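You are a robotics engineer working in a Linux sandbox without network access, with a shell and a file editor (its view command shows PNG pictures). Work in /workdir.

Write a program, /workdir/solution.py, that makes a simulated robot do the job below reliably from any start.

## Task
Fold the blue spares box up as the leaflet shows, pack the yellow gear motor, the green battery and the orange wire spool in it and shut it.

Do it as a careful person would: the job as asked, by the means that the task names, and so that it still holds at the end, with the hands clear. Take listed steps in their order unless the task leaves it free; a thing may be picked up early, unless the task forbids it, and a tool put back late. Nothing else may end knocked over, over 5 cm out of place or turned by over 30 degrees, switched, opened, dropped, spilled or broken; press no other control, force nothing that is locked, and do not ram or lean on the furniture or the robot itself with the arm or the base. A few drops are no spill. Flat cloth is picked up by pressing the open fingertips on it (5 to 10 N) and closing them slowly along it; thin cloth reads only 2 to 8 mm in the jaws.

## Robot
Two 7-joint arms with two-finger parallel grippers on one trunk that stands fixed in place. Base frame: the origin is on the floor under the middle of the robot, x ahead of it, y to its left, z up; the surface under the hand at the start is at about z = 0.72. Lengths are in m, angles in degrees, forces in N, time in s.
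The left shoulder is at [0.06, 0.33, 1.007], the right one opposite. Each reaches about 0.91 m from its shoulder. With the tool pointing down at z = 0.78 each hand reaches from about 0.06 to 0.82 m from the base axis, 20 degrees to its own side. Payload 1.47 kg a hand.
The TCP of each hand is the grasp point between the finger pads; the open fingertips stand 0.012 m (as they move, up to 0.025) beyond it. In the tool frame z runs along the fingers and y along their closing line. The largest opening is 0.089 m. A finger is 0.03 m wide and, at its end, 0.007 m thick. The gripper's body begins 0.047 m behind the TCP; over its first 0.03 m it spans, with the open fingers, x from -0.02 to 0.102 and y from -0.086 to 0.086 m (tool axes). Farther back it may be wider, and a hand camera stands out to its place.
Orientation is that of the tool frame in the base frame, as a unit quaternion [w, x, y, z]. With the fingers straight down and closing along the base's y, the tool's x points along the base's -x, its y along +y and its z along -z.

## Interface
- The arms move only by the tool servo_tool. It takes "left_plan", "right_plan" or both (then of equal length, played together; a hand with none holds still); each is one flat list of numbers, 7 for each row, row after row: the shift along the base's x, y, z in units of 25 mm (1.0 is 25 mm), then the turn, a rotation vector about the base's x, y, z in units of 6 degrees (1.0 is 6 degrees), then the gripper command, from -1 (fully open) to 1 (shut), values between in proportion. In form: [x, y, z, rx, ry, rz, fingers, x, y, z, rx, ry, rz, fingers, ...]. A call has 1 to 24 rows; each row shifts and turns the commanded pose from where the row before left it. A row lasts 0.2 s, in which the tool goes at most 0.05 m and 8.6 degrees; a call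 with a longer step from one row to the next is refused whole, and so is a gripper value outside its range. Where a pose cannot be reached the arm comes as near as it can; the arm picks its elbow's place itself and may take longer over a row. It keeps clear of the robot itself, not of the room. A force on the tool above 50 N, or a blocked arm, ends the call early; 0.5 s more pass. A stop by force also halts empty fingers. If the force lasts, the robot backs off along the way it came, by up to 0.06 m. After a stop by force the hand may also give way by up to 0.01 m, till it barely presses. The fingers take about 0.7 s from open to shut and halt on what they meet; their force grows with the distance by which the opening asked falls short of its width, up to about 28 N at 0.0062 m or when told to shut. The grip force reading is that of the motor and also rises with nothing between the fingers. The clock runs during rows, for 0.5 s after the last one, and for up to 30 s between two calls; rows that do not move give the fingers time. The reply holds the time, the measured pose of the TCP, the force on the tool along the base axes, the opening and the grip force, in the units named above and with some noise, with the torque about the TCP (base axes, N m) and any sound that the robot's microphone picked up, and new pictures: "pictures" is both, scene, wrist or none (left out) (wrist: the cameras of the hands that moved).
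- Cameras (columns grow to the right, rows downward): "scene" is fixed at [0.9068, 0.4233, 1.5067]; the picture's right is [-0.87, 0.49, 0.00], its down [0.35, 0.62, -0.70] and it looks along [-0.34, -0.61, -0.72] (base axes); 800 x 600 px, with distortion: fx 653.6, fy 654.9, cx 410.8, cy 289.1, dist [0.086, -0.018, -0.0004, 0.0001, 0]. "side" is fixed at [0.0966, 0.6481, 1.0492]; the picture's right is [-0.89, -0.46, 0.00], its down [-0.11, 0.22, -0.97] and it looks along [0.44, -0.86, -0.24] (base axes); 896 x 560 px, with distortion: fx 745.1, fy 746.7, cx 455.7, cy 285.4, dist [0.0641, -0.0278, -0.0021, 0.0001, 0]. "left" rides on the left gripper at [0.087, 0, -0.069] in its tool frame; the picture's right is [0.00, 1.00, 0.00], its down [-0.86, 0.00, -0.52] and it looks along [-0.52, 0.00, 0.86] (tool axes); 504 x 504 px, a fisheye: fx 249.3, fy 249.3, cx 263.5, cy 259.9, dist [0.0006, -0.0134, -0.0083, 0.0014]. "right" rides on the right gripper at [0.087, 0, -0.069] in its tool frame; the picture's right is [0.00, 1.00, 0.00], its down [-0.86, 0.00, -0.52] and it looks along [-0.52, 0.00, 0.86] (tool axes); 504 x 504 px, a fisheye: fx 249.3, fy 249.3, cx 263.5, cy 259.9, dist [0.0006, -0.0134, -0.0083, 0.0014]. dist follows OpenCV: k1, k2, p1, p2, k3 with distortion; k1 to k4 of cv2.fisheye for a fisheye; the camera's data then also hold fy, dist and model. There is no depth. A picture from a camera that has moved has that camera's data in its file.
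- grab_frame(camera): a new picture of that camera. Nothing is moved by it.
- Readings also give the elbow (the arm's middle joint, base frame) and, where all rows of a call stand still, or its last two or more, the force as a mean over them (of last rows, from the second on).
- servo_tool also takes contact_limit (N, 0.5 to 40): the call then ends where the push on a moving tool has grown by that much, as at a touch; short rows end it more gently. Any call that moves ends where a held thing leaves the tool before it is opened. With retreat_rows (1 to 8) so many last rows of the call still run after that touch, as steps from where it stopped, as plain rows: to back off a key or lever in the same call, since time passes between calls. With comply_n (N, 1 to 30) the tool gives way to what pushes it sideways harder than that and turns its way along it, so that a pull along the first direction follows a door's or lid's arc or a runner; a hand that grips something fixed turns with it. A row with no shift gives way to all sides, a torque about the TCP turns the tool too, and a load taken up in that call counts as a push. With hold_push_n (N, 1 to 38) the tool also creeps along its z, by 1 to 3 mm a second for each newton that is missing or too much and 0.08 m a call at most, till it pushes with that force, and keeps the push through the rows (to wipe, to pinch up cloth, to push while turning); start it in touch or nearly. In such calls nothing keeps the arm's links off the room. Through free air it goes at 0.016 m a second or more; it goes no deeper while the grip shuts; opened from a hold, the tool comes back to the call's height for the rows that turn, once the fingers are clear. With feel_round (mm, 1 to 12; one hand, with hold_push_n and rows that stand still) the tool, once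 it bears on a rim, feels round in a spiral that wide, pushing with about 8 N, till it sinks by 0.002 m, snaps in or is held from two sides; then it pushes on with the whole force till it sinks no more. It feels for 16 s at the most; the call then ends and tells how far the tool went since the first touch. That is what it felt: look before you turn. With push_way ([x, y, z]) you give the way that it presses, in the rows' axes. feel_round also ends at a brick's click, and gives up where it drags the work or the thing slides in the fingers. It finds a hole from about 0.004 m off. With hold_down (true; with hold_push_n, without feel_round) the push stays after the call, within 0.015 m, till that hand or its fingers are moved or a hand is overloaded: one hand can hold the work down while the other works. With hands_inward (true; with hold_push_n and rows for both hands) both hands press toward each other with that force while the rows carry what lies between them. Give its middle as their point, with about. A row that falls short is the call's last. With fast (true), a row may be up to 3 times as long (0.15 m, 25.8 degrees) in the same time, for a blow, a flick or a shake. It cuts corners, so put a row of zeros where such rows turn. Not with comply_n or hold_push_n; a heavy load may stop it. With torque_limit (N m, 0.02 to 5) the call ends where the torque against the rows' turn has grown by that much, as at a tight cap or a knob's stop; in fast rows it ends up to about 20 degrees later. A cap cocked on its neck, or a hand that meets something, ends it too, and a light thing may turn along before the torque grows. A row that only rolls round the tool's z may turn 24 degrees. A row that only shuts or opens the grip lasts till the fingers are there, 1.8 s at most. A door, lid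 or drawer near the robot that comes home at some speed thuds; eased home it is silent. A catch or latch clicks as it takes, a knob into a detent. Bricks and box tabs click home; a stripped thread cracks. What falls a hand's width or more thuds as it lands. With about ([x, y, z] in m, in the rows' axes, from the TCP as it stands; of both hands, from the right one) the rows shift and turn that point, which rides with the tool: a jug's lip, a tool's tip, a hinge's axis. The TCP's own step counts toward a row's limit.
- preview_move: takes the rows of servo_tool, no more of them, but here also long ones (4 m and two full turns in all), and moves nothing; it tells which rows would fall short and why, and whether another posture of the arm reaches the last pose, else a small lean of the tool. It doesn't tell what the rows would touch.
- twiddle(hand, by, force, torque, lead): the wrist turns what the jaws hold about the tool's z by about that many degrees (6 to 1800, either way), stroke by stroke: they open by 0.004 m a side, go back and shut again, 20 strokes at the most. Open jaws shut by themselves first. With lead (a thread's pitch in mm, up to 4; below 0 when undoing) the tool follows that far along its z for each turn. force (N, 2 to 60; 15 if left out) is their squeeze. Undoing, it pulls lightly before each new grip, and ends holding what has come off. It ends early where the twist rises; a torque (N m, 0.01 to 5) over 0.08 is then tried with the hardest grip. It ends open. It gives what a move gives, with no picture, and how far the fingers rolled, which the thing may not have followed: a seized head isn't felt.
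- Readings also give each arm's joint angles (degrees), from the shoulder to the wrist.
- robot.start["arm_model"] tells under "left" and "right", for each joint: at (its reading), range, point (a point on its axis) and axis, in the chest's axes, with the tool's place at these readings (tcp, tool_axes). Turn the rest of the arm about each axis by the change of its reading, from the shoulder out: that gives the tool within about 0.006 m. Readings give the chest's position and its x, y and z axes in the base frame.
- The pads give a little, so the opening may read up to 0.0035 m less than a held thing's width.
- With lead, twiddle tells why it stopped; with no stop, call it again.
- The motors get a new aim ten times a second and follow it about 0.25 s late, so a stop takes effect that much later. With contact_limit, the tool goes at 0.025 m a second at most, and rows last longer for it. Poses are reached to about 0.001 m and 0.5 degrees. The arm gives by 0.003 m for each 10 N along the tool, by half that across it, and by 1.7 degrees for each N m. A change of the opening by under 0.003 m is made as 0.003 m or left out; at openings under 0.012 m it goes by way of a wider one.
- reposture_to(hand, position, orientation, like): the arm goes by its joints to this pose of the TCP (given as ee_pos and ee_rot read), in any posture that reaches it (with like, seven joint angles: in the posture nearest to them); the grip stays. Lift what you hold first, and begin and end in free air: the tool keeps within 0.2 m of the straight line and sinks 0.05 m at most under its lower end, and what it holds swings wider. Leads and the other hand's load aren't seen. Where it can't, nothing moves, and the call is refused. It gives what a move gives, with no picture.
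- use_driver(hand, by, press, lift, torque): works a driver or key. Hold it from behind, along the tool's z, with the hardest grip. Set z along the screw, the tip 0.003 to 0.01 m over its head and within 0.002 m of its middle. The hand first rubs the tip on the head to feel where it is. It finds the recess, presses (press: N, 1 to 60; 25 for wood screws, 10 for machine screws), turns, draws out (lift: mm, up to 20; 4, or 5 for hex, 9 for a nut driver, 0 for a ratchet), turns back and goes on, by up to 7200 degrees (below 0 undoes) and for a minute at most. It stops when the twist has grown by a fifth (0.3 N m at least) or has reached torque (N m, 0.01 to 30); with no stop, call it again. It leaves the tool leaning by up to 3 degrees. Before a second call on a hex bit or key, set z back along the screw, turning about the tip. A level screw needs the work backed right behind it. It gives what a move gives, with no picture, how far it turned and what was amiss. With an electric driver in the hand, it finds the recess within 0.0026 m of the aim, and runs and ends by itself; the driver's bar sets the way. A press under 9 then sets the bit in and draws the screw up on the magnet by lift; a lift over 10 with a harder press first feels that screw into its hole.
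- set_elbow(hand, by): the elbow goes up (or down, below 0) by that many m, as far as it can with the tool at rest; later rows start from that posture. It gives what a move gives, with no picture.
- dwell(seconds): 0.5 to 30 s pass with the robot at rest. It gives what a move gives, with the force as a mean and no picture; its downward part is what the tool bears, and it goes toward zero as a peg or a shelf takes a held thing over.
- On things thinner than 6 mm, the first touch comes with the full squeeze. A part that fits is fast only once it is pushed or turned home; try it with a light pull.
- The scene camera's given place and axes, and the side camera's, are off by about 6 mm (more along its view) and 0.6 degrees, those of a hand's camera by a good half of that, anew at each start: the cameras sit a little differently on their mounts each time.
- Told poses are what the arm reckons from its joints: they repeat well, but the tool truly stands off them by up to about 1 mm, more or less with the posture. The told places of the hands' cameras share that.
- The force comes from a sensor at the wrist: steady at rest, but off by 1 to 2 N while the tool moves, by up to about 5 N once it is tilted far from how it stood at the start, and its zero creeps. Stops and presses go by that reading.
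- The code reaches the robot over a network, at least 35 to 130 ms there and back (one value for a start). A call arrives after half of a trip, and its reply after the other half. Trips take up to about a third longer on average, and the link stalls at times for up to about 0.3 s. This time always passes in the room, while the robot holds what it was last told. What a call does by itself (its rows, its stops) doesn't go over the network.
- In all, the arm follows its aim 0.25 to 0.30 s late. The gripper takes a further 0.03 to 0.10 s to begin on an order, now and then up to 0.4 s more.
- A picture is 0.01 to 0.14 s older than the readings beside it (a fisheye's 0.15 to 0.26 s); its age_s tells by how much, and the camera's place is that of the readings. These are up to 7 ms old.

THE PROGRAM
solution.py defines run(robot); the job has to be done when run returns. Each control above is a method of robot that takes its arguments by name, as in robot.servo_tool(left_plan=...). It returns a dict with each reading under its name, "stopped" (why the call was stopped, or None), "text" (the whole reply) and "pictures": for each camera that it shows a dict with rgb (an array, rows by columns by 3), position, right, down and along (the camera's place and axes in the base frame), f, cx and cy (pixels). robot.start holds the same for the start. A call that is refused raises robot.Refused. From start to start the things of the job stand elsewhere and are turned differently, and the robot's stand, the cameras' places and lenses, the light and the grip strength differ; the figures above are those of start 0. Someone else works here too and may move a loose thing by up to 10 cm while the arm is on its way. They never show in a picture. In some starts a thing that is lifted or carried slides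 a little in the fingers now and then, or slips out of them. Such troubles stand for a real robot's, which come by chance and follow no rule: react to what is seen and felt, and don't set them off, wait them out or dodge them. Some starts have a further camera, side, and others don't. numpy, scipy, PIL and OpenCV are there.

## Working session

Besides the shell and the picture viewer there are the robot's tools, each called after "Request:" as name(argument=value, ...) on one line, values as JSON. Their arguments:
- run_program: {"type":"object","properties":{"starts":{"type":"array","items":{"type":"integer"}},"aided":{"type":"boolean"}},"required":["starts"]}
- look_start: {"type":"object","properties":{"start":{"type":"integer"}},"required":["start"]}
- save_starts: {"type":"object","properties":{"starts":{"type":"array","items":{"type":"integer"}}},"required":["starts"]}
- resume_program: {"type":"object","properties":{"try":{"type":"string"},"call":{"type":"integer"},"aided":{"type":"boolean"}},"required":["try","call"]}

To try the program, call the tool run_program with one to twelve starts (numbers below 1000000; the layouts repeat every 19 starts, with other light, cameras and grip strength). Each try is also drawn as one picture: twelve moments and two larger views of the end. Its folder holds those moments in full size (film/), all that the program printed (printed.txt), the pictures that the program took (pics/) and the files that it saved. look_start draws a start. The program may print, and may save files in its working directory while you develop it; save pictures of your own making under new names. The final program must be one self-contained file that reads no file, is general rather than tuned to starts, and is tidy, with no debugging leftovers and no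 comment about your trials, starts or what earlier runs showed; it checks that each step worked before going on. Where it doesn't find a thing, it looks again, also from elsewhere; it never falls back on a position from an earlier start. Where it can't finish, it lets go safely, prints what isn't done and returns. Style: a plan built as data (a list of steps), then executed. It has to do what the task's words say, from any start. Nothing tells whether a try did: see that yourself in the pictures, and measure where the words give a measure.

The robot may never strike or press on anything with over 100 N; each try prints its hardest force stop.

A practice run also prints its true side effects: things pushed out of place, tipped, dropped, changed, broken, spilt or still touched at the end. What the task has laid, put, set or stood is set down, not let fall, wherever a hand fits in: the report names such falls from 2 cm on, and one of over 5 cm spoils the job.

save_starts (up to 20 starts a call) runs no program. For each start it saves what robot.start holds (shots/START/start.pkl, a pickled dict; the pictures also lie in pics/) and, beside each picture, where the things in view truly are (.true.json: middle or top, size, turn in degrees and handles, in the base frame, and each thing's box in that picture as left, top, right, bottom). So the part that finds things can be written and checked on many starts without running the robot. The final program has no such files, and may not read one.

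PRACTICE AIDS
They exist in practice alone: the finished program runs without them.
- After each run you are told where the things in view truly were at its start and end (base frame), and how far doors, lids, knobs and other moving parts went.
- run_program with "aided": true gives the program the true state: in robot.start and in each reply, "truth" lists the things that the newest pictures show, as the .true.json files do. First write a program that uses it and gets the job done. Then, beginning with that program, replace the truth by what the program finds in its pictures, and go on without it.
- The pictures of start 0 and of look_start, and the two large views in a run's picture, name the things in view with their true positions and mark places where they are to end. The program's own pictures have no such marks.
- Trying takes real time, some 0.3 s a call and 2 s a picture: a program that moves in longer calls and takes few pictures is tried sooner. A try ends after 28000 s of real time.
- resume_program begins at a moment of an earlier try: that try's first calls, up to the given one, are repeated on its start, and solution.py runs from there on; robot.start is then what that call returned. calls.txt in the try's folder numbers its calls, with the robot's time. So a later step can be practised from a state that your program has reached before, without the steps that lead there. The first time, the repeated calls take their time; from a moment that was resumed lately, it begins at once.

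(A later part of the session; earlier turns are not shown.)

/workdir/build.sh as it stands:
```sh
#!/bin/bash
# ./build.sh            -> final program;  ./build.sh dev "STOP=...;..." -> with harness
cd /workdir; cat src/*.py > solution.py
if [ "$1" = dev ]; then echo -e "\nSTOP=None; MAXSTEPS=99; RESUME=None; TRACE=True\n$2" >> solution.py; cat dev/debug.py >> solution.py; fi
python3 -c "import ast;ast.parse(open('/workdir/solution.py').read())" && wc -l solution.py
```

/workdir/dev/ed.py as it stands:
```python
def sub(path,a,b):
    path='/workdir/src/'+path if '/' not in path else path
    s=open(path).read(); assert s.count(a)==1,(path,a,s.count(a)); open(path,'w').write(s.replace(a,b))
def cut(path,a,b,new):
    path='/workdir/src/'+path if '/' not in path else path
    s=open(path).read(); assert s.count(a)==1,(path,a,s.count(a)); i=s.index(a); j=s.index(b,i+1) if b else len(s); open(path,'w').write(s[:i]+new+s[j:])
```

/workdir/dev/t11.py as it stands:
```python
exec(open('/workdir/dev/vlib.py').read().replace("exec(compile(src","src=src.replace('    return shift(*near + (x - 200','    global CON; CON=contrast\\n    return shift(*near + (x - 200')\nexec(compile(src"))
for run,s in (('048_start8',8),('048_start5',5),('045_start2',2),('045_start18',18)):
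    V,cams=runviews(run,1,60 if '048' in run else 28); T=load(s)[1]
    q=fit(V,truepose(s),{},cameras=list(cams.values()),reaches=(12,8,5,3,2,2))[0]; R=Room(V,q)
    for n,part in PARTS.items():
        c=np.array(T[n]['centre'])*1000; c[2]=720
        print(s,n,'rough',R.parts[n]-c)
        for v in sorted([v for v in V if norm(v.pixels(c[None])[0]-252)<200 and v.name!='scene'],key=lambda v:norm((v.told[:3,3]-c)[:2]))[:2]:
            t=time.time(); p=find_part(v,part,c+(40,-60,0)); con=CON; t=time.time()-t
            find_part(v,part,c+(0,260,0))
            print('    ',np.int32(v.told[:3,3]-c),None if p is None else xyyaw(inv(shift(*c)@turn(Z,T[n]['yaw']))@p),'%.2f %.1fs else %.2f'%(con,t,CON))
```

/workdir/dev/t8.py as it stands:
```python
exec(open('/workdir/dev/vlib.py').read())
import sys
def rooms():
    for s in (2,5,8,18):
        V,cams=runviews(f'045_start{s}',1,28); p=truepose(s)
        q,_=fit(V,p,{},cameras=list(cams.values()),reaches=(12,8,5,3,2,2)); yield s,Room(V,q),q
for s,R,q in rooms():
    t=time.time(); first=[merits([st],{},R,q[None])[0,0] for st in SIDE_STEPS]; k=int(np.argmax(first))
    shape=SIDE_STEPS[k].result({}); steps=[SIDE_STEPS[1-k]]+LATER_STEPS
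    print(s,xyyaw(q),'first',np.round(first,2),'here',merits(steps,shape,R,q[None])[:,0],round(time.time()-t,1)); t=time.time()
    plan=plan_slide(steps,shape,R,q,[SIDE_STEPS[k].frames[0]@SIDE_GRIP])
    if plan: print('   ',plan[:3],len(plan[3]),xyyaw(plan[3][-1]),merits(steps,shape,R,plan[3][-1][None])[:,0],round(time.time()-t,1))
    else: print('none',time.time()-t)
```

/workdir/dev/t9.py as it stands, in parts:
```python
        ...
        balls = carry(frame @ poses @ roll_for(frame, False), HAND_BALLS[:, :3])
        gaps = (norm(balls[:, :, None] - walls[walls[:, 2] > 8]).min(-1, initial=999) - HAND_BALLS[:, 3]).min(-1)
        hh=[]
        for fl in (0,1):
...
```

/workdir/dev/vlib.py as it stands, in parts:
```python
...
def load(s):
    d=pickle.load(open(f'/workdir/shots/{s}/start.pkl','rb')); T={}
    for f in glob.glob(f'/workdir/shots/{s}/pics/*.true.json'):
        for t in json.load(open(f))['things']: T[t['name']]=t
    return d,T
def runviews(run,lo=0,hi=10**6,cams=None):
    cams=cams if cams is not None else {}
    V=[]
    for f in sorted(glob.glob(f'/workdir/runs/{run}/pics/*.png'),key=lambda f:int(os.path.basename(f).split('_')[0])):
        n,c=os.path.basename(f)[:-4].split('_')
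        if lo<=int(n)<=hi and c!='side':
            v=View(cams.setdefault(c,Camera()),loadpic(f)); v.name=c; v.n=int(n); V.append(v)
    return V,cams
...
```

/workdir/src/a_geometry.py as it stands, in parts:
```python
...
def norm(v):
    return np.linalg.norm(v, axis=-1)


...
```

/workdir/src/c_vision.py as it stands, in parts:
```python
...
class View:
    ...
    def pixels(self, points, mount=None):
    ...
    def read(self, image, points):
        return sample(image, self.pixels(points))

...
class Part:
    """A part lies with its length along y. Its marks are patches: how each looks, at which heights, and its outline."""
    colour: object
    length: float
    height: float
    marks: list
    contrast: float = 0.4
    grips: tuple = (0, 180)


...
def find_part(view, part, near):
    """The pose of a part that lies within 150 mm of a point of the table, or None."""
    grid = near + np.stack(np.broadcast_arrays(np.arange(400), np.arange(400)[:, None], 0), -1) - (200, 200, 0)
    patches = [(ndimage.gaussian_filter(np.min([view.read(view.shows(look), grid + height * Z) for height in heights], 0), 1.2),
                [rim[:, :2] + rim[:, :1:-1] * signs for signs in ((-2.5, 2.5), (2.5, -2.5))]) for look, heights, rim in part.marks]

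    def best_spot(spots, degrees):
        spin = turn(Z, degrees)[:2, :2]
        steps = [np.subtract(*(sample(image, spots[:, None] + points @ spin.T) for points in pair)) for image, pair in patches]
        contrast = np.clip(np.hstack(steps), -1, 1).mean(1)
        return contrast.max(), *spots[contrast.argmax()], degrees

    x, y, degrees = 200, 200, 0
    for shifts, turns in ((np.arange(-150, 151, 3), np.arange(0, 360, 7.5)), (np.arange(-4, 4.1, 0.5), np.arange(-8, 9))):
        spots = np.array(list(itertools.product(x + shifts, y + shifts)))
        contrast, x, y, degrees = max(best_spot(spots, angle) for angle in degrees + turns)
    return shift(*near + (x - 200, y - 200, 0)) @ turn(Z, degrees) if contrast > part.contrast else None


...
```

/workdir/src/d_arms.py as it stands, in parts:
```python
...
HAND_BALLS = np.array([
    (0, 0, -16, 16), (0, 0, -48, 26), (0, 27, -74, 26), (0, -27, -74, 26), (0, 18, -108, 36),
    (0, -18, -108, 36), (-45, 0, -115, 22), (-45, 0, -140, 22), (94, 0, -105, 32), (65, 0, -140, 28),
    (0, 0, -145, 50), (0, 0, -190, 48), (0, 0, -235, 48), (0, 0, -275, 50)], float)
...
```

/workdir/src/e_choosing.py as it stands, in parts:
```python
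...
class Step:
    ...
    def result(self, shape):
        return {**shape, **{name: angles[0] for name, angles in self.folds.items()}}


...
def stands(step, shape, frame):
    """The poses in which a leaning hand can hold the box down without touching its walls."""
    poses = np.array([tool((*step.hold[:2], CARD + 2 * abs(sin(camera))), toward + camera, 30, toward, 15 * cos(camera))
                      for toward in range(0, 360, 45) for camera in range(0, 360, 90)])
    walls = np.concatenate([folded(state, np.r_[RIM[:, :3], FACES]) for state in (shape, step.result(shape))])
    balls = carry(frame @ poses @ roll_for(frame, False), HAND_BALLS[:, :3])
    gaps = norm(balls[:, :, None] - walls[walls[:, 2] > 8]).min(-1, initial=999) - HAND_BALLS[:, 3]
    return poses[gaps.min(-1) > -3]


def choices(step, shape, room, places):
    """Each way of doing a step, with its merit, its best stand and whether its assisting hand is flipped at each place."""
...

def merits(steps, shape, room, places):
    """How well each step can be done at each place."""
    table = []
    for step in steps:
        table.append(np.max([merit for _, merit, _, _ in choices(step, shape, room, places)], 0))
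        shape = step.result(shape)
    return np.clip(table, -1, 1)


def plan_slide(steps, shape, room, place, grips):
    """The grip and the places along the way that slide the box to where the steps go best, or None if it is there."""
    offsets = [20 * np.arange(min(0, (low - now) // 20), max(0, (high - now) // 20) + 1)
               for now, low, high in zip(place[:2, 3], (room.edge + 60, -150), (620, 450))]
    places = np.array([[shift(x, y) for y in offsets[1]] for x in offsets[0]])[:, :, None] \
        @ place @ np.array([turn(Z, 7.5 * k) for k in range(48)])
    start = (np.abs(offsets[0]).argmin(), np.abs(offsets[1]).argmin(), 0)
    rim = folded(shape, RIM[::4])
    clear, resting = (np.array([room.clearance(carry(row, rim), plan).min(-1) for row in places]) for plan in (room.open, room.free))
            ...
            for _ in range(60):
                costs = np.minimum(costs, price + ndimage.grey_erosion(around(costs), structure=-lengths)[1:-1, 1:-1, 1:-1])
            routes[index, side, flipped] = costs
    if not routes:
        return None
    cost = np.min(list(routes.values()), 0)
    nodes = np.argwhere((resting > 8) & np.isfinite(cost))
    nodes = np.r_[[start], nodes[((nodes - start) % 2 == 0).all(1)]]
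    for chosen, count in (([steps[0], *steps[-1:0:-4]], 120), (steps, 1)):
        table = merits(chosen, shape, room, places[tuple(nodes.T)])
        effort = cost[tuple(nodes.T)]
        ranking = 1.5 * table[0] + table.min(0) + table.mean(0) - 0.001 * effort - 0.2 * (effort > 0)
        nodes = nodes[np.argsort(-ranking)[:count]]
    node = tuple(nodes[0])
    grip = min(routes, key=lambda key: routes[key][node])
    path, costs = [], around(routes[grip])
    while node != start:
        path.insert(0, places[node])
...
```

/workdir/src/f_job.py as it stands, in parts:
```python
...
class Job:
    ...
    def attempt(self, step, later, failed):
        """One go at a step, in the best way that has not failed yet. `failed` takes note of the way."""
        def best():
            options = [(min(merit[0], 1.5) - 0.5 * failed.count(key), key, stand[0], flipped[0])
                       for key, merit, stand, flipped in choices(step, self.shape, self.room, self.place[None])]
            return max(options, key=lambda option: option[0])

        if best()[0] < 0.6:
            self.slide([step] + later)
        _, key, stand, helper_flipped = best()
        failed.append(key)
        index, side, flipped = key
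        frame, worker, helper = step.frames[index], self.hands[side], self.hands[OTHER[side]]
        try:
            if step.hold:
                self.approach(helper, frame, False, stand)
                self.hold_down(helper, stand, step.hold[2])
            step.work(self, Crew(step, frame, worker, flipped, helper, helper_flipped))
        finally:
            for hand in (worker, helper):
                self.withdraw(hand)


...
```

```bash
cd /workdir; python3 - <<'E'
exec(open('/workdir/dev/ed.py').read())
cut('e_choosing.py','def merits(','def plan_slide','''def merits(steps, shape, room, places, every=1):
    """How well the steps, or every so many of them, can be done at each place."""
    shapes = list(itertools.accumulate(steps, lambda before, step: step.result(before), initial=shape))
    return np.clip([np.max([merit for _, merit, _, _ in choices(step, before, room, places)], 0)
                    for step, before in list(zip(steps, shapes))[::every]], -1, 1)


''')
sub('e_choosing.py','''    for chosen, count in (([steps[0], *steps[-1:0:-4]], 120), (steps, 1)):
        table = merits(chosen, shape, room, places[tuple(nodes.T)])''','''    for every, count in ((4, 120), (1, 1)):
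        table = merits(steps, shape, room, places[tuple(nodes.T)], every)''')
sub('e_choosing.py','''    gaps = norm(balls[:, :, None] - walls[walls[:, 2] > 8]).min(-1, initial=999) - HAND_BALLS[:, 3]
    return poses[gaps.min(-1) > -3]''','''    gaps = (norm(balls[:, :, None] - walls[walls[:, 2] > 8]).min(-1, initial=999) - HAND_BALLS[:, 3]).min(-1)
    return poses[gaps >= min(-3, gaps.max())]''')
sub('c_vision.py','''[rim[:, :2] + rim[:, :1:-1] * signs for signs in ((-2.5, 2.5), (2.5, -2.5))])''','''[np.vstack([rim[:, :2] + rim[:, :1:-1] * (-off, off) for off in offs]) for offs in ((1.3, 3), (-1.3, -3))])''')
E
python3 dev/t8.py; python3 dev/t11.py | grep -v rough
```

```text
2 [482.39 106.62 720.    53.64] first [ 0.99 -0.12] here [-0.13  1.    0.56  0.41  0.83  1.    1.    0.13 -1.    0.39  0.42 -1.   -1.    0.16  1.    1.    1.   -0.63] 0.4
    (0, 'left', 1) 8 [562.39 146.62 720.   113.64] [0.74 0.93 0.88 0.57 0.78 1.   1.   0.23 0.61 1.   0.44 0.18 0.79 0.63 0.51 1.   1.   0.17] 3.9
5 [ 507.79  159.93  720.   -107.11] first [0.49 1.  ] here [ 0.49  1.    0.7   0.78  1.    1.    1.    0.23 -1.    1.    0.04  0.08 -0.57 -1.    0.99  1.    0.76 -1.  ] 0.5
    (0, 'left', 0) 12 [507.79 159.93 720.   -17.11] [0.88 1.   0.82 1.   0.36 1.   1.   0.44 1.   1.   0.43 0.24 0.78 1.   1.   0.78 0.75 0.36] 2.8
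8 [361.47  38.37 720.   -92.25] first [-1.    0.46] here [-1.    0.33  0.16 -0.2   0.65  0.96  1.   -1.   -0.08  1.   -1.    0.7  -0.24  0.52  1.    0.87  0.97 -1.  ] 0.4
    (0, 'right', 0) 12 [401.47 158.37 720.    -2.25] [ 0.86  0.96  0.91  0.99 -0.05  1.    1.    0.85  0.46  0.46  0.67 -0.05  0.46  1.    1.    1.    1.    0.54] 5.5
18 [393.42 273.92 720.   -44.29] first [ 0.84 -0.27] here [-0.27  1.   -0.05  0.78  0.31  0.99  0.08 -0.01  1.    0.83 -1.   -0.13  0.19  0.48  0.32  0.58  0.44  0.17] 0.5
    (0, 'left', 0) 10 [433.42 233.92 720.    30.71] [ 0.36 -0.04  0.13  0.85 -0.08  0.95  1.    0.13  0.06  0.28  0.48 -0.09  0.06  1.    1.    0.73  0.59  0.5 ] 3.1
     [-117   48  308] [-1.07 -0.93  0.   -1.  ] 0.75 1.3s else 0.15
     [ -26 -139  330] [-1.17 -2.42  0.   -0.5 ] 0.62 1.3s else 0.13
     [-32  49 309] [-1.    0.07  0.   89.5 ] 0.79 1.5s else 0.00
     [-31  51 308] [-0.03 -0.5   0.   90.5 ] 0.78 1.5s else 0.00
     [ 54  55 309] [  -0.96    0.57    0.   -102.5 ] 1.00 1.2s else 0.47
     [ 55  57 308] [  2.35  -2.17   0.   -99.5 ] 0.99 1.2s else 0.63
     [ 42  86 309] [ 2.09 -2.62  0.    1.5 ] 0.74 1.3s else 0.14
     [ 43  88 308] [ 1.39 -1.75  0.    1.5 ] 0.67 1.3s else 0.17
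     [-41 105 309] [ 2.13  1.99  0.   90.  ] 0.74 1.5s else 0.00
     [-40 107 308] [ 0.77  1.19  0.   90.  ] 0.69 1.5s else 0.00
     [-125  125  308] [  0.1   -0.49   0.   102.5 ] 1.00 1.2s else 0.49
     [-214  207  308] None 0.71 1.2s else 0.58
     [-228  -36  357] [ 1.96 -0.38  0.   -0.5 ] 0.62 1.3s else 0.10
     [-229  226  303] [2.55 0.01 0.   1.  ] 0.63 1.2s else 0.16
     [-143  -22  357] [-0.79  1.17  0.   90.5 ] 0.52 1.5s else 0.00
     [-144  240  303] [-0.5   2.64  0.   91.  ] 0.51 1.4s else 0.00
     [-57  -5 357] [  -0.41    3.14    0.   -109.5 ] 1.00 1.2s else 0.42
     [-58 257 303] [   0.57    2.94    0.   -100.5 ] 1.00 1.2s else 0.45
     [112 -24 357] [0.74 0.84 0.   0.5 ] 0.76 1.2s else 0.13
     [ 40 115 303] [1.2  1.03 0.   0.5 ] 0.68 1.2s else 0.18
     [ 33   9 357] [-1.21  1.67  0.   90.5 ] 0.51 1.4s else 0.00
     [-38 149 303] [ -1.49   1.02   0.   -89.5 ] 0.62 1.4s else 0.00
     [-47  42 357] None 0.60 1.2s else 0.50
     [-119  182  303] [-1.39 -0.56  0.   97.5 ] 1.00 1.1s else 0.61
```

```bash
cd /workdir; sed -i 's/contrast: float = 0.4/contrast: float = 0.33/' src/c_vision.py; sed -i 's/if best()\[0\] < 0.6:/if best()[0] < 0.45:/' src/f_job.py; ./build.sh dev; python3 -m pyflakes solution.py 2>&1 | head; python3 - <<'E'
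exec(open('/workdir/dev/vlib.py').read())
V,cams=runviews('045_start18',1,28); T=load(18)[1]; c=np.array(T['orange wire spool']['centre'])*1000
v=sorted([v for v in V if norm(v.pixels(c[None])[0]-252)<200 and v.name!='scene'],key=lambda v:norm((v.told[:3,3]-c)[:2]))[0]
im=v.lens['rgb'].copy(); cv2.circle(im,tuple(np.int32(v.pixels(c[None])[0])),30,(255,0,0)); cv2.imwrite('/tmp/a.png',im[...,::-1])
E
```

```text
1500 solution.py
python3.13: No module named pyflakes
```

View /tmp/a.png

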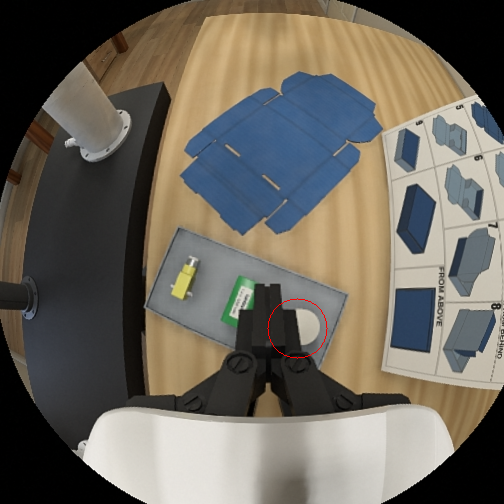

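Request:
run_program(starts=[8,5,2,18,0,12], aided=true)

```text
start 8: the program ran to its end; ended at 827 s after 506 calls; force stops 0; side effects: none; picture: runs/052_start8/film.png
truly, at the start (base frame, m): blue spares box middle [0.363, 0.038, 0.721], turned -92.0 degrees; yellow gear motor middle [0.534, -0.153, 0.735], turned -176.0 degrees; blue spares box inside top [0.364, 0.038, 0.723], turned -92.0 degrees; green battery middle [0.448, -0.156, 0.733], turned 94.0 degrees; orange wire spool middle [0.361, -0.162, 0.738], turned 94.0 degrees; blue spares box left back ear middle [0.448, 0.137, 0.721], turned to 0.0 degrees (shut 90.0, open 0.0); blue spares box back wall middle [0.445, 0.035, 0.721], turned to -0.0 degrees (shut 90.0, open 0.0); blue spares box left lid wing middle [0.528, 0.124, 0.721], turned to 0.0 degrees (shut 90.0, open 0.0); blue spares box lid middle [0.522, 0.032, 0.721], turned to -0.0 degrees (shut 90.0, open 0.0); blue spares box left side middle [0.367, 0.14, 0.721], turned to 0.0 degrees (shut 90.0, open 0.0); blue spares box lid flap middle [0.594, 0.029, 0.721], turned to 0.0 degrees (shut 90.0, open 0.0); blue spares box right back ear middle [0.441, -0.067, 0.721], turned to 0.0 degrees (shut 90.0, open 0.0); blue spares box right lid wing middle [0.521, -0.06, 0.721], turned to 0.0 degrees (shut 90.0, open 0.0); blue spares box left front ear middle [0.283, 0.143, 0.721], turned to -0.0 degrees (shut 90.0, open 0.0); blue spares box front wall middle [0.281, 0.041, 0.721], turned to -0.0 degrees (shut 90.0, open 0.0); blue spares box right side middle [0.359, -0.064, 0.721], turned to 0.0 degrees (shut 90.0, open 0.0)
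truly, at the end (base frame, m): blue spares box middle [0.407, 0.319, 0.721], turned -165.0 degrees; yellow gear motor middle [0.534, -0.153, 0.735], turned -176.0 degrees; blue spares box inside top [0.408, 0.318, 0.723], turned -165.0 degrees; green battery middle [0.448, -0.156, 0.733], turned 94.0 degrees; orange wire spool middle [0.361, -0.162, 0.738], turned 94.0 degrees; picking tray middle [0.446, -0.157, 0.724], turned 94.0 degrees; blue spares box lid flap middle [0.445, 0.176, 0.848], turned to -8.4 degrees (shut 90.0, open 0.0); blue spares box wall top middle [0.392, 0.376, 0.763], turned to 83.3 degrees (shut 90.0, open 0.0); blue spares box left front ear middle [0.446, 0.39, 0.742], turned to 89.5 degrees (shut 90.0, open 0.0); blue spares box front wall middle [0.391, 0.379, 0.742], turned to 89.3 degrees (shut 90.0, open 0.0); blue spares box right lid wing middle [0.35, 0.178, 0.783], turned to 0.1 degrees (shut 90.0, open 0.0); blue spares box inner wall middle [0.393, 0.372, 0.743], turned to 95.6 degrees (shut 90.0, open 0.0); blue spares box lid middle [0.439, 0.202, 0.781], turned to 61.6 degrees (shut 90.0, open 0.0); blue spares box right front ear middle [0.338, 0.361, 0.742], turned to 89.5 degrees (shut 90.0, open 0.0); blue spares box left side middle [0.486, 0.34, 0.742], turned to 90.4 degrees (shut 90.0, open 0.0); blue spares box left lid wing middle [0.528, 0.225, 0.783], turned to 0.1 degrees (shut 90.0, open 0.0)
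truly, parts that move: blue spares box left back ear turns from 90 (shut) to 0 (open) degrees: 0 at the start, -38.6 to 149.7 on the way, 87.1 at the end; blue spares box back wall turns from 90 (shut) to 0 (open) degrees: -0 at the start, -0.2 to 29.4 on the way, 8.6 at the end; blue spares box left lid wing turns from 90 (shut) to 0 (open) degrees: 0 at the start, 0 to 0.1 on the way, 0.1 at the end; blue spares box lid turns from 90 (shut) to 0 (open) degrees: -0 at the start, -0.6 to 119.4 on the way, 61.6 at the end; blue spares box left side turns from 90 (shut) to 0 (open) degrees: 0 at the start, 0 to 149 on the way, 90.4 at the end; blue spares box lid flap turns from 90 (shut) to 0 (open) degrees: 0 at the start, -21.9 to 2.7 on the way, -8.4 at the end; blue spares box right back ear turns from 90 (shut) to 0 (open) degrees: 0 at the start, -29.2 to 152.9 on the way, 88.8 at the end; blue spares box right lid wing turns from 90 (shut) to 0 (open) degrees: 0 at the start, 0 to 0.1 on the way, 0.1 at the end
lay the lid back: the box is not where it was
lay the lid back: the box is not where it was
lay the lid back: the box is not where it was
lay the lid back: the box is not where it was
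Stopped because the box is not where it was. Not done: lay the lid back; fold the right wing; fold the left wing; fold the tuck; stand the back wall up; pack the yellow gear motor; pack the green battery; pack the orange wire spool; shut the lid

start 5: the program ran to its end; ended at 847 s after 518 calls; force stops 0; side effects: none; picture: runs/052_start5/film.png
truly, at the start (base frame, m): blue spares box middle [0.508, 0.16, 0.721], turned -107.0 degrees; yellow gear motor middle [0.516, -0.081, 0.735], turned -12.0 degrees; blue spares box inside top [0.51, 0.16, 0.723], turned -107.0 degrees; green battery middle [0.6, -0.1, 0.733], turned -102.0 degrees; orange wire spool middle [0.685, -0.118, 0.738], turned -102.0 degrees; blue spares box left front ear middle [0.457, 0.282, 0.721], turned to -0.0 degrees (shut 90.0, open 0.0); picking tray middle [0.602, -0.101, 0.724], turned -102.0 degrees; blue spares box front wall middle [0.429, 0.184, 0.721], turned to -0.0 degrees (shut 90.0, open 0.0); blue spares box wall top middle [0.406, 0.191, 0.721], turned to -0.0 degrees (shut 90.0, open 0.0); blue spares box inner wall middle [0.384, 0.198, 0.721], turned to 0.0 degrees (shut 90.0, open 0.0); blue spares box left side middle [0.538, 0.258, 0.721], turned to 0.0 degrees (shut 90.0, open 0.0); blue spares box left back ear middle [0.616, 0.234, 0.721], turned to 0.0 degrees (shut 90.0, open 0.0); blue spares box right front ear middle [0.398, 0.087, 0.721], turned to -0.0 degrees (shut 90.0, open 0.0); blue spares box back wall middle [0.587, 0.136, 0.721], turned to -0.0 degrees (shut 90.0, open 0.0); blue spares box right side middle [0.478, 0.062, 0.721], turned to 0.0 degrees (shut 90.0, open 0.0); blue spares box right back ear middle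 [0.557, 0.039, 0.721], turned to 0.0 degrees (shut 90.0, open 0.0)
truly, at the end (base frame, m): blue spares box middle [0.595, 0.268, 0.721], turned 165.0 degrees; yellow gear motor middle [0.516, -0.081, 0.735], turned -12.0 degrees; blue spares box inside top [0.594, 0.266, 0.723], turned 165.0 degrees; green battery middle [0.6, -0.1, 0.733], turned -102.0 degrees; orange wire spool middle [0.685, -0.118, 0.738], turned -102.0 degrees; blue spares box lid flap middle [0.537, 0.049, 0.766], turned to 1.1 degrees (shut 90.0, open 0.0); picking tray middle [0.602, -0.101, 0.724], turned -102.0 degrees; blue spares box right front ear middle [0.556, 0.338, 0.742], turned to 89.5 degrees (shut 90.0, open 0.0); blue spares box right side middle [0.516, 0.288, 0.742], turned to 90.7 degrees (shut 90.0, open 0.0); blue spares box wall top middle [0.61, 0.324, 0.763], turned to 80.8 degrees (shut 90.0, open 0.0); blue spares box front wall middle [0.61, 0.327, 0.742], turned to 89.4 degrees (shut 90.0, open 0.0); blue spares box inner wall middle [0.609, 0.32, 0.743], turned to 98.1 degrees (shut 90.0, open 0.0); blue spares box right lid wing middle [0.465, 0.138, 0.746], turned to 0.2 degrees (shut 90.0, open 0.0); blue spares box lid middle [0.554, 0.117, 0.745], turned to 6.1 degrees (shut 90.0, open 0.0); blue spares box right back ear middle [0.524, 0.226, 0.742], turned to 89.8 degrees (shut 90.0, open 0.0); blue spares box left front ear middle [0.663, 0.31, 0.741], turned to 89.5 degrees (shut 90.0, open 0.0)
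truly, parts that move: blue spares box left front ear turns from 90 (shut) to 0 (open) degrees: -0 at the start, -44.3 to 151.9 on the way, 89.5 at the end; blue spares box front wall turns from 90 (shut) to 0 (open) degrees: -0 at the start, -0 to 91.4 on the way, 89.4 at the end; blue spares box wall top turns from 90 (shut) to 0 (open) degrees: -0 at the start, -0 to 98.9 on the way, 80.8 at the end; blue spares box inner wall turns from 90 (shut) to 0 (open) degrees: 0 at the start, 0 to 107.9 on the way, 98.1 at the end; blue spares box left side turns from 90 (shut) to 0 (open) degrees: 0 at the start, 0 to 150.5 on the way, 91.3 at the end; blue spares box left back ear turns from 90 (shut) to 0 (open) degrees: 0 at the start, -44.3 to 151.5 on the way, 88.3 at the end; blue spares box right front ear turns from 90 (shut) to 0 (open) degrees: -0 at the start, -56.1 to 147.8 on the way, 89.5 at the end; blue spares box back wall turns from 90 (shut) to 0 (open) degrees: -0 at the start, -0.1 to 89.8 on the way, 10.5 at the end
fold the right wing: the box is not where it was
fold the right wing: the box is not where it was
fold the right wing: the box is not where it was
fold the right wing: the box is not where it was
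Stopped because the box is not where it was. Not done: fold the right wing; fold the left wing; fold the tuck; stand the back wall up; pack the yellow gear motor; pack the green battery; pack the orange wire spool; shut the lid

start 2: the program ran to its end; ended at 742 s after 437 calls; force stops 0; side effects: none; picture: runs/052_start2/film.png
truly, at the start (base frame, m): blue spares box middle [0.482, 0.108, 0.721], turned 54.0 degrees; yellow gear motor middle [0.619, -0.111, 0.735], turned -169.0 degrees; blue spares box inside top [0.481, 0.109, 0.723], turned 54.0 degrees; green battery middle [0.534, -0.125, 0.733], turned 101.0 degrees; orange wire spool middle [0.448, -0.142, 0.738], turned 101.0 degrees; blue spares box right back ear middle [0.476, 0.238, 0.721], turned to 0.0 degrees (shut 90.0, open 0.0); blue spares box back wall middle [0.416, 0.156, 0.721], turned to -0.0 degrees (shut 90.0, open 0.0); blue spares box right side middle [0.542, 0.19, 0.721], turned to 0.0 degrees (shut 90.0, open 0.0); blue spares box right lid wing middle [0.406, 0.278, 0.721], turned to 0.0 degrees (shut 90.0, open 0.0); blue spares box lid middle [0.353, 0.202, 0.721], turned to -0.0 degrees (shut 90.0, open 0.0); blue spares box right front ear middle [0.61, 0.141, 0.721], turned to -0.0 degrees (shut 90.0, open 0.0); blue spares box front wall middle [0.549, 0.059, 0.721], turned to -0.0 degrees (shut 90.0, open 0.0); blue spares box left back ear middle [0.356, 0.074, 0.721], turned to 0.0 degrees (shut 90.0, open 0.0); blue spares box left side middle [0.422, 0.025, 0.721], turned to 0.0 degrees (shut 90.0, open 0.0); blue spares box left lid wing middle [0.297, 0.129, 0.721], turned to 0.0 degrees (shut 90.0, open 0.0); blue spares box lid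 flap middle [0.295, 0.245, 0.721], turned to 0.0 degrees (shut 90.0, open 0.0)
truly, at the end (base frame, m): blue spares box middle [0.619, 0.051, 0.721], turned 25.0 degrees; yellow gear motor middle [0.619, -0.111, 0.735], turned -169.0 degrees; blue spares box inside top [0.618, 0.053, 0.723], turned 25.0 degrees; green battery middle [0.534, -0.125, 0.733], turned 101.0 degrees; orange wire spool middle [0.448, -0.142, 0.738], turned 101.0 degrees; picking tray middle [0.532, -0.126, 0.724], turned 101.0 degrees; blue spares box left lid wing middle [0.49, 0.109, 0.791], turned to 0.1 degrees (shut 90.0, open 0.0); blue spares box left side middle [0.545, 0.017, 0.742], turned to 90.4 degrees (shut 90.0, open 0.0); blue spares box left front ear middle [0.593, -0.025, 0.742], turned to 89.5 degrees (shut 90.0, open 0.0); blue spares box lid flap middle [0.569, 0.156, 0.86], turned to -11.6 degrees (shut 90.0, open 0.0); blue spares box left back ear middle [0.541, 0.08, 0.742], turned to 86.9 degrees (shut 90.0, open 0.0); blue spares box wall top middle [0.643, -0.002, 0.763], turned to 81.1 degrees (shut 90.0, open 0.0); blue spares box inner wall middle [0.642, 0.002, 0.743], turned to 97.7 degrees (shut 90.0, open 0.0); blue spares box front wall middle [0.645, -0.005, 0.742], turned to 89.3 degrees (shut 90.0, open 0.0); blue spares box lid middle [0.573, 0.148, 0.788], turned to 70.0 degrees (shut 90.0, open 0.0); blue spares box back wall middle [0.584, 0.125, 0.727], turned to 14.9 degrees (shut 90.0, open 0.0)
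truly, parts that move: blue spares box right back ear turns from 90 (shut) to 0 (open) degrees: 0 at the start, -28.1 to 155.5 on the way, 90.8 at the end; blue spares box back wall turns from 90 (shut) to 0 (open) degrees: -0 at the start, -0.1 to 31.3 on the way, 14.9 at the end; blue spares box right side turns from 90 (shut) to 0 (open) degrees: 0 at the start, 0 to 146.5 on the way, 90.4 at the end; blue spares box right lid wing turns from 90 (shut) to 0 (open) degrees: 0 at the start, 0 to 0 on the way, 0 at the end; blue spares box lid turns from 90 (shut) to 0 (open) degrees: -0 at the start, -0.2 to 132.1 on the way, 70 at the end; blue spares box right front ear turns from 90 (shut) to 0 (open) degrees: -0 at the start, -28.1 to 153.2 on the way, 89.5 at the end; blue spares box front wall turns from 90 (shut) to 0 (open) degrees: -0 at the start, -0.1 to 91 on the way, 89.3 at the end; blue spares box left back ear turns from 90 (shut) to 0 (open) degrees: 0 at the start, -27.9 to 148.6 on the way, 86.9 at the end
Stopped because the box is not to be made out. Not done: fold the back wall up; lay the lid back; fold the right wing; fold the left wing; fold the tuck; stand the back wall up; pack the yellow gear motor; pack the green battery; pack the orange wire spool; shut the lid

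start 18: the program ran to its end; ended at 909 s after 535 calls; force stops 0; side effects: none; picture: runs/052_start18/film.png
truly, at the start (base frame, m): blue spares box middle [0.394, 0.276, 0.721], turned -44.0 degrees; yellow gear motor middle [0.267, 0.053, 0.735], turned -22.0 degrees; blue spares box inside top [0.396, 0.277, 0.723], turned -44.0 degrees; green battery middle [0.346, 0.019, 0.733], turned -112.0 degrees; orange wire spool middle [0.427, -0.014, 0.738], turned -112.0 degrees; blue spares box left lid wing middle [0.442, 0.456, 0.721], turned to 0.0 degrees (shut 90.0, open 0.0); blue spares box left back ear middle [0.379, 0.405, 0.721], turned to 0.0 degrees (shut 90.0, open 0.0); blue spares box lid middle [0.506, 0.39, 0.721], turned to -0.0 degrees (shut 90.0, open 0.0); blue spares box lid flap middle [0.557, 0.442, 0.721], turned to 0.0 degrees (shut 90.0, open 0.0); blue spares box back wall middle [0.452, 0.335, 0.721], turned to -0.0 degrees (shut 90.0, open 0.0); picking tray middle [0.348, 0.018, 0.724], turned -112.0 degrees; blue spares box left side middle [0.321, 0.347, 0.721], turned to 0.0 degrees (shut 90.0, open 0.0); blue spares box right front ear middle [0.409, 0.145, 0.721], turned to -0.0 degrees (shut 90.0, open 0.0); blue spares box right lid wing middle [0.573, 0.327, 0.721], turned to 0.0 degrees (shut 90.0, open 0.0); blue spares box inner wall middle [0.304, 0.183, 0.721], turned to 0.0 degrees (shut 90.0, open 0.0); blue spares box wall top middle [0.32, 0.2, 0.721], turned to -0.0 degrees (shut 90.0, open 0.0)
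truly, at the end (base frame, m): blue spares box middle [0.438, 0.272, 0.721], turned 16.0 degrees; yellow gear motor middle [0.267, 0.053, 0.735], turned -22.0 degrees; blue spares box inside top [0.437, 0.274, 0.723], turned 16.0 degrees; green battery middle [0.346, 0.019, 0.733], turned -112.0 degrees; orange wire spool middle [0.427, -0.014, 0.738], turned -112.0 degrees; blue spares box lid flap middle [0.406, 0.386, 0.859], turned to 0.1 degrees (shut 90.0, open 0.0); blue spares box wall top middle [0.454, 0.216, 0.763], turned to 80.5 degrees (shut 90.0, open 0.0); picking tray middle [0.348, 0.018, 0.724], turned -112.0 degrees; blue spares box left front ear middle [0.4, 0.201, 0.742], turned to 89.5 degrees (shut 90.0, open 0.0); blue spares box front wall middle [0.454, 0.213, 0.742], turned to 89.4 degrees (shut 90.0, open 0.0); blue spares box inner wall middle [0.453, 0.22, 0.743], turned to 98.3 degrees (shut 90.0, open 0.0); blue spares box lid middle [0.408, 0.377, 0.787], turned to 69.6 degrees (shut 90.0, open 0.0); blue spares box right lid wing middle [0.497, 0.402, 0.789], turned to 0.1 degrees (shut 90.0, open 0.0); blue spares box left side middle [0.36, 0.25, 0.742], turned to 90.6 degrees (shut 90.0, open 0.0); blue spares box right front ear middle [0.507, 0.231, 0.742], turned to 89.5 degrees (shut 90.0, open 0.0); blue spares box left lid wing middle [0.32, 0.353, 0.789], turned to 0.1 degrees (shut 90.0, open 0.0)
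truly, parts that move: blue spares box left lid wing turns from 90 (shut) to 0 (open) degrees: 0 at the start, 0 to 0.2 on the way, 0.1 at the end; blue spares box left back ear turns from 90 (shut) to 0 (open) degrees: 0 at the start, -63.5 to 151 on the way, 88.4 at the end; blue spares box lid turns from 90 (shut) to 0 (open) degrees: -0 at the start, -0.1 to 132.2 on the way, 69.6 at the end; blue spares box lid flap turns from 90 (shut) to 0 (open) degrees: 0 at the start, 0 to 2.7 on the way, 0.1 at the end; blue spares box back wall turns from 90 (shut) to 0 (open) degrees: -0 at the start, -0.2 to 28 on the way, 13 at the end; blue spares box left side turns from 90 (shut) to 0 (open) degrees: 0 at the start, 0 to 156.1 on the way, 90.6 at the end; blue spares box right front ear turns from 90 (shut) to 0 (open) degrees: -0 at the start, -27.9 to 151.1 on the way, 89.5 at the end; blue spares box right lid wing turns from 90 (shut) to 0 (open) degrees: 0 at the start, 0 to 0.1 on the way, 0.1 at the end
fold the right side: the fingers slipped off the edge of the flap
fold the back wall up: the box is not where it was
Stopped because the box is not to be made out. Not done: fold the back wall up; lay the lid back; fold the right wing; fold the left wing; fold the tuck; stand the back wall up; pack the yellow gear motor; pack the green battery; pack the orange wire spool; shut the lid

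start 0: the program ran to its end; ended at 815 s after 487 calls; force stops 0; side effects: none; picture: runs/052_start0/film.png
truly, at the start (base frame, m): blue spares box middle [0.554, 0.058, 0.721], turned 180.0 degrees; yellow gear motor middle [0.482, -0.351, 0.735], turned 15.0 degrees; blue spares box inside top [0.554, 0.056, 0.723], turned 180.0 degrees; green battery middle [0.566, -0.33, 0.733], turned -75.0 degrees; orange wire spool middle [0.65, -0.308, 0.738], turned -75.0 degrees; blue spares box front wall middle [0.554, 0.14, 0.721], turned to -0.0 degrees (shut 90.0, open 0.0); blue spares box wall top middle [0.555, 0.164, 0.721], turned to -0.0 degrees (shut 90.0, open 0.0); blue spares box inner wall middle [0.555, 0.188, 0.721], turned to 0.0 degrees (shut 90.0, open 0.0); blue spares box left front ear middle [0.656, 0.141, 0.721], turned to -0.0 degrees (shut 90.0, open 0.0); blue spares box right front ear middle [0.452, 0.142, 0.721], turned to -0.0 degrees (shut 90.0, open 0.0); blue spares box left side middle [0.656, 0.058, 0.721], turned to 0.0 degrees (shut 90.0, open 0.0); blue spares box right side middle [0.452, 0.058, 0.721], turned to 0.0 degrees (shut 90.0, open 0.0); blue spares box back wall middle [0.554, -0.024, 0.721], turned to -0.0 degrees (shut 90.0, open 0.0); blue spares box left back ear middle [0.656, -0.024, 0.721], turned to 0.0 degrees (shut 90.0, open 0.0); blue spares box right back ear middle [0.452, -0.023, 0.721], turned to 0.0 degrees (shut 90.0, open 0.0); picking tray middle [0.568, -0.33, 0.724], turned -75.0 degrees
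truly, at the end (base frame, m): blue spares box middle [0.532, -0.017, 0.721], turned 0.0 degrees; yellow gear motor middle [0.482, -0.351, 0.735], turned 15.0 degrees; blue spares box inside top [0.532, -0.016, 0.723], turned 0.0 degrees; green battery middle [0.566, -0.33, 0.733], turned -75.0 degrees; orange wire spool middle [0.65, -0.308, 0.738], turned -75.0 degrees; picking tray middle [0.568, -0.33, 0.724], turned -75.0 degrees; blue spares box wall top middle [0.532, -0.076, 0.763], turned to 81.1 degrees (shut 90.0, open 0.0); blue spares box left front ear middle [0.476, -0.076, 0.742], turned to 89.5 degrees (shut 90.0, open 0.0); blue spares box lid flap middle [0.532, 0.211, 0.752], turned to 1.1 degrees (shut 90.0, open 0.0); blue spares box front wall middle [0.532, -0.079, 0.742], turned to 89.3 degrees (shut 90.0, open 0.0); blue spares box inner wall middle [0.532, -0.072, 0.743], turned to 97.8 degrees (shut 90.0, open 0.0); blue spares box left side middle [0.45, -0.017, 0.742], turned to 89.9 degrees (shut 90.0, open 0.0); blue spares box right front ear middle [0.588, -0.076, 0.742], turned to 89.5 degrees (shut 90.0, open 0.0); blue spares box left lid wing middle [0.44, 0.143, 0.738], turned to 0.1 degrees (shut 90.0, open 0.0); blue spares box lid middle [0.532, 0.141, 0.737], turned to 5.8 degrees (shut 90.0, open 0.0); blue spares box left back ear middle [0.474, 0.041, 0.742], turned to 90.3 degrees (shut 90.0, open 0.0)
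truly, parts that move: blue spares box front wall turns from 90 (shut) to 0 (open) degrees: -0 at the start, -0.1 to 90.7 on the way, 89.3 at the end; blue spares box wall top turns from 90 (shut) to 0 (open) degrees: -0 at the start, -0 to 98.2 on the way, 81.1 at the end; blue spares box inner wall turns from 90 (shut) to 0 (open) degrees: 0 at the start, 0 to 106.8 on the way, 97.8 at the end; blue spares box left front ear turns from 90 (shut) to 0 (open) degrees: -0 at the start, -49.4 to 146.5 on the way, 89.5 at the end; blue spares box right front ear turns from 90 (shut) to 0 (open) degrees: -0 at the start, -53.3 to 149.1 on the way, 89.5 at the end; blue spares box left side turns from 90 (shut) to 0 (open) degrees: 0 at the start, 0 to 151.7 on the way, 89.9 at the end; blue spares box right side turns from 90 (shut) to 0 (open) degrees: 0 at the start, 0 to 152.8 on the way, 90 at the end; blue spares box back wall turns from 90 (shut) to 0 (open) degrees: -0 at the start, -0 to 25.2 on the way, 5.9 at the end
fold the back wall up: the fingers slipped off the edge of the flap
fold the back wall up: something is in the way
fold the back wall up: something is in the way
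fold the back wall up: something is in the way
Stopped because something is in the way. Not done: fold the back wall up; lay the lid back; fold the right wing; fold the left wing; fold the tuck; stand the back wall up; pack the yellow gear motor; pack the green battery; pack the orange wire spool; shut the lid

start 12: the program ran to its end; ended at 969 s after 571 calls; force stops 0; side effects: none; picture: runs/052_start12/film.png
truly, at the start (base frame, m): blue spares box middle [0.339, 0.117, 0.721], turned -24.0 degrees; yellow gear motor middle [0.431, -0.141, 0.735], turned -179.0 degrees; blue spares box inside top [0.339, 0.119, 0.723], turned -24.0 degrees; green battery middle [0.345, -0.142, 0.733], turned 91.0 degrees; orange wire spool middle [0.258, -0.144, 0.738], turned 91.0 degrees; blue spares box right lid wing middle [0.489, 0.227, 0.721], turned to 0.0 degrees (shut 90.0, open 0.0); blue spares box lid middle [0.405, 0.262, 0.721], turned to -0.0 degrees (shut 90.0, open 0.0); blue spares box right back ear middle [0.465, 0.15, 0.721], turned to 0.0 degrees (shut 90.0, open 0.0); blue spares box lid flap middle [0.435, 0.328, 0.721], turned to 0.0 degrees (shut 90.0, open 0.0); blue spares box back wall middle [0.373, 0.192, 0.721], turned to -0.0 degrees (shut 90.0, open 0.0); blue spares box left lid wing middle [0.322, 0.303, 0.721], turned to 0.0 degrees (shut 90.0, open 0.0); blue spares box right side middle [0.432, 0.075, 0.721], turned to 0.0 degrees (shut 90.0, open 0.0); blue spares box left back ear middle [0.28, 0.234, 0.721], turned to 0.0 degrees (shut 90.0, open 0.0); blue spares box left side middle [0.246, 0.16, 0.721], turned to 0.0 degrees (shut 90.0, open 0.0); blue spares box right front ear middle [0.397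, -0.001, 0.721], turned to -0.0 degrees (shut 90.0, open 0.0); box leaflet middle [0.735, 0.043, 0.853], turned -110.0 degrees
truly, at the end (base frame, m): blue spares box middle [0.413, 0.043, 0.721], turned -9.0 degrees; yellow gear motor middle [0.431, -0.141, 0.735], turned -179.0 degrees; blue spares box inside top [0.413, 0.045, 0.723], turned -9.0 degrees; green battery middle [0.345, -0.142, 0.733], turned 91.0 degrees; orange wire spool middle [0.258, -0.144, 0.738], turned 91.0 degrees; picking tray middle [0.343, -0.142, 0.724], turned 91.0 degrees; blue spares box wall top middle [0.404, -0.014, 0.763], turned to 82.4 degrees (shut 90.0, open 0.0); blue spares box lid flap middle [0.447, 0.267, 0.764], turned to 1.0 degrees (shut 90.0, open 0.0); blue spares box right front ear middle [0.459, -0.023, 0.742], turned to 89.5 degrees (shut 90.0, open 0.0); blue spares box front wall middle [0.403, -0.018, 0.742], turned to 89.3 degrees (shut 90.0, open 0.0); blue spares box inner wall middle [0.405, -0.011, 0.743], turned to 96.5 degrees (shut 90.0, open 0.0); blue spares box left front ear middle [0.349, -0.006, 0.742], turned to 89.5 degrees (shut 90.0, open 0.0); blue spares box right side middle [0.493, 0.031, 0.742], turned to 90.3 degrees (shut 90.0, open 0.0); blue spares box left lid wing middle [0.346, 0.215, 0.745], turned to 0.4 degrees (shut 90.0, open 0.0); blue spares box lid middle [0.437, 0.198, 0.744], turned to 6.6 degrees (shut 90.0, open 0.0); blue spares box left side middle [0.333, 0.056, 0.742], turned to 90.4 degrees (shut 90.0, open 0.0)
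truly, parts that move: blue spares box right lid wing turns from 90 (shut) to 0 (open) degrees: 0 at the start, 0 to 0.1 on the way, 0.1 at the end; blue spares box lid turns from 90 (shut) to 0 (open) degrees: -0 at the start, -0.1 to 31.5 on the way, 6.6 at the end; blue spares box right back ear turns from 90 (shut) to 0 (open) degrees: 0 at the start, -56.1 to 152.6 on the way, 89.3 at the end; blue spares box lid flap turns from 90 (shut) to 0 (open) degrees: 0 at the start, 0 to 2.7 on the way, 1 at the end; blue spares box back wall turns from 90 (shut) to 0 (open) degrees: -0 at the start, -0.3 to 90.6 on the way, 9.5 at the end; blue spares box left lid wing turns from 90 (shut) to 0 (open) degrees: 0 at the start, 0 to 0.4 on the way, 0.4 at the end; blue spares box right side turns from 90 (shut) to 0 (open) degrees: 0 at the start, 0 to 153.9 on the way, 90.3 at the end; blue spares box left back ear turns from 90 (shut) to 0 (open) degrees: 0 at the start, -60.4 to 153.9 on the way, 89.5 at the end
fold the right wing: reposture_to was refused: it found no way there; nothing moved
fold the right wing: reposture_to was refused: it found no way there; nothing moved
fold the right wing: reposture_to was refused: it found no way there; nothing moved
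fold the right wing: reposture_to was refused: it found no way there; nothing moved
Stopped because reposture_to was refused: it found no way there; nothing moved. Not done: fold the right wing; fold the left wing; fold the tuck; stand the back wall up; pack the yellow gear motor; pack the green battery; pack the orange wire spool; shut the lid
```

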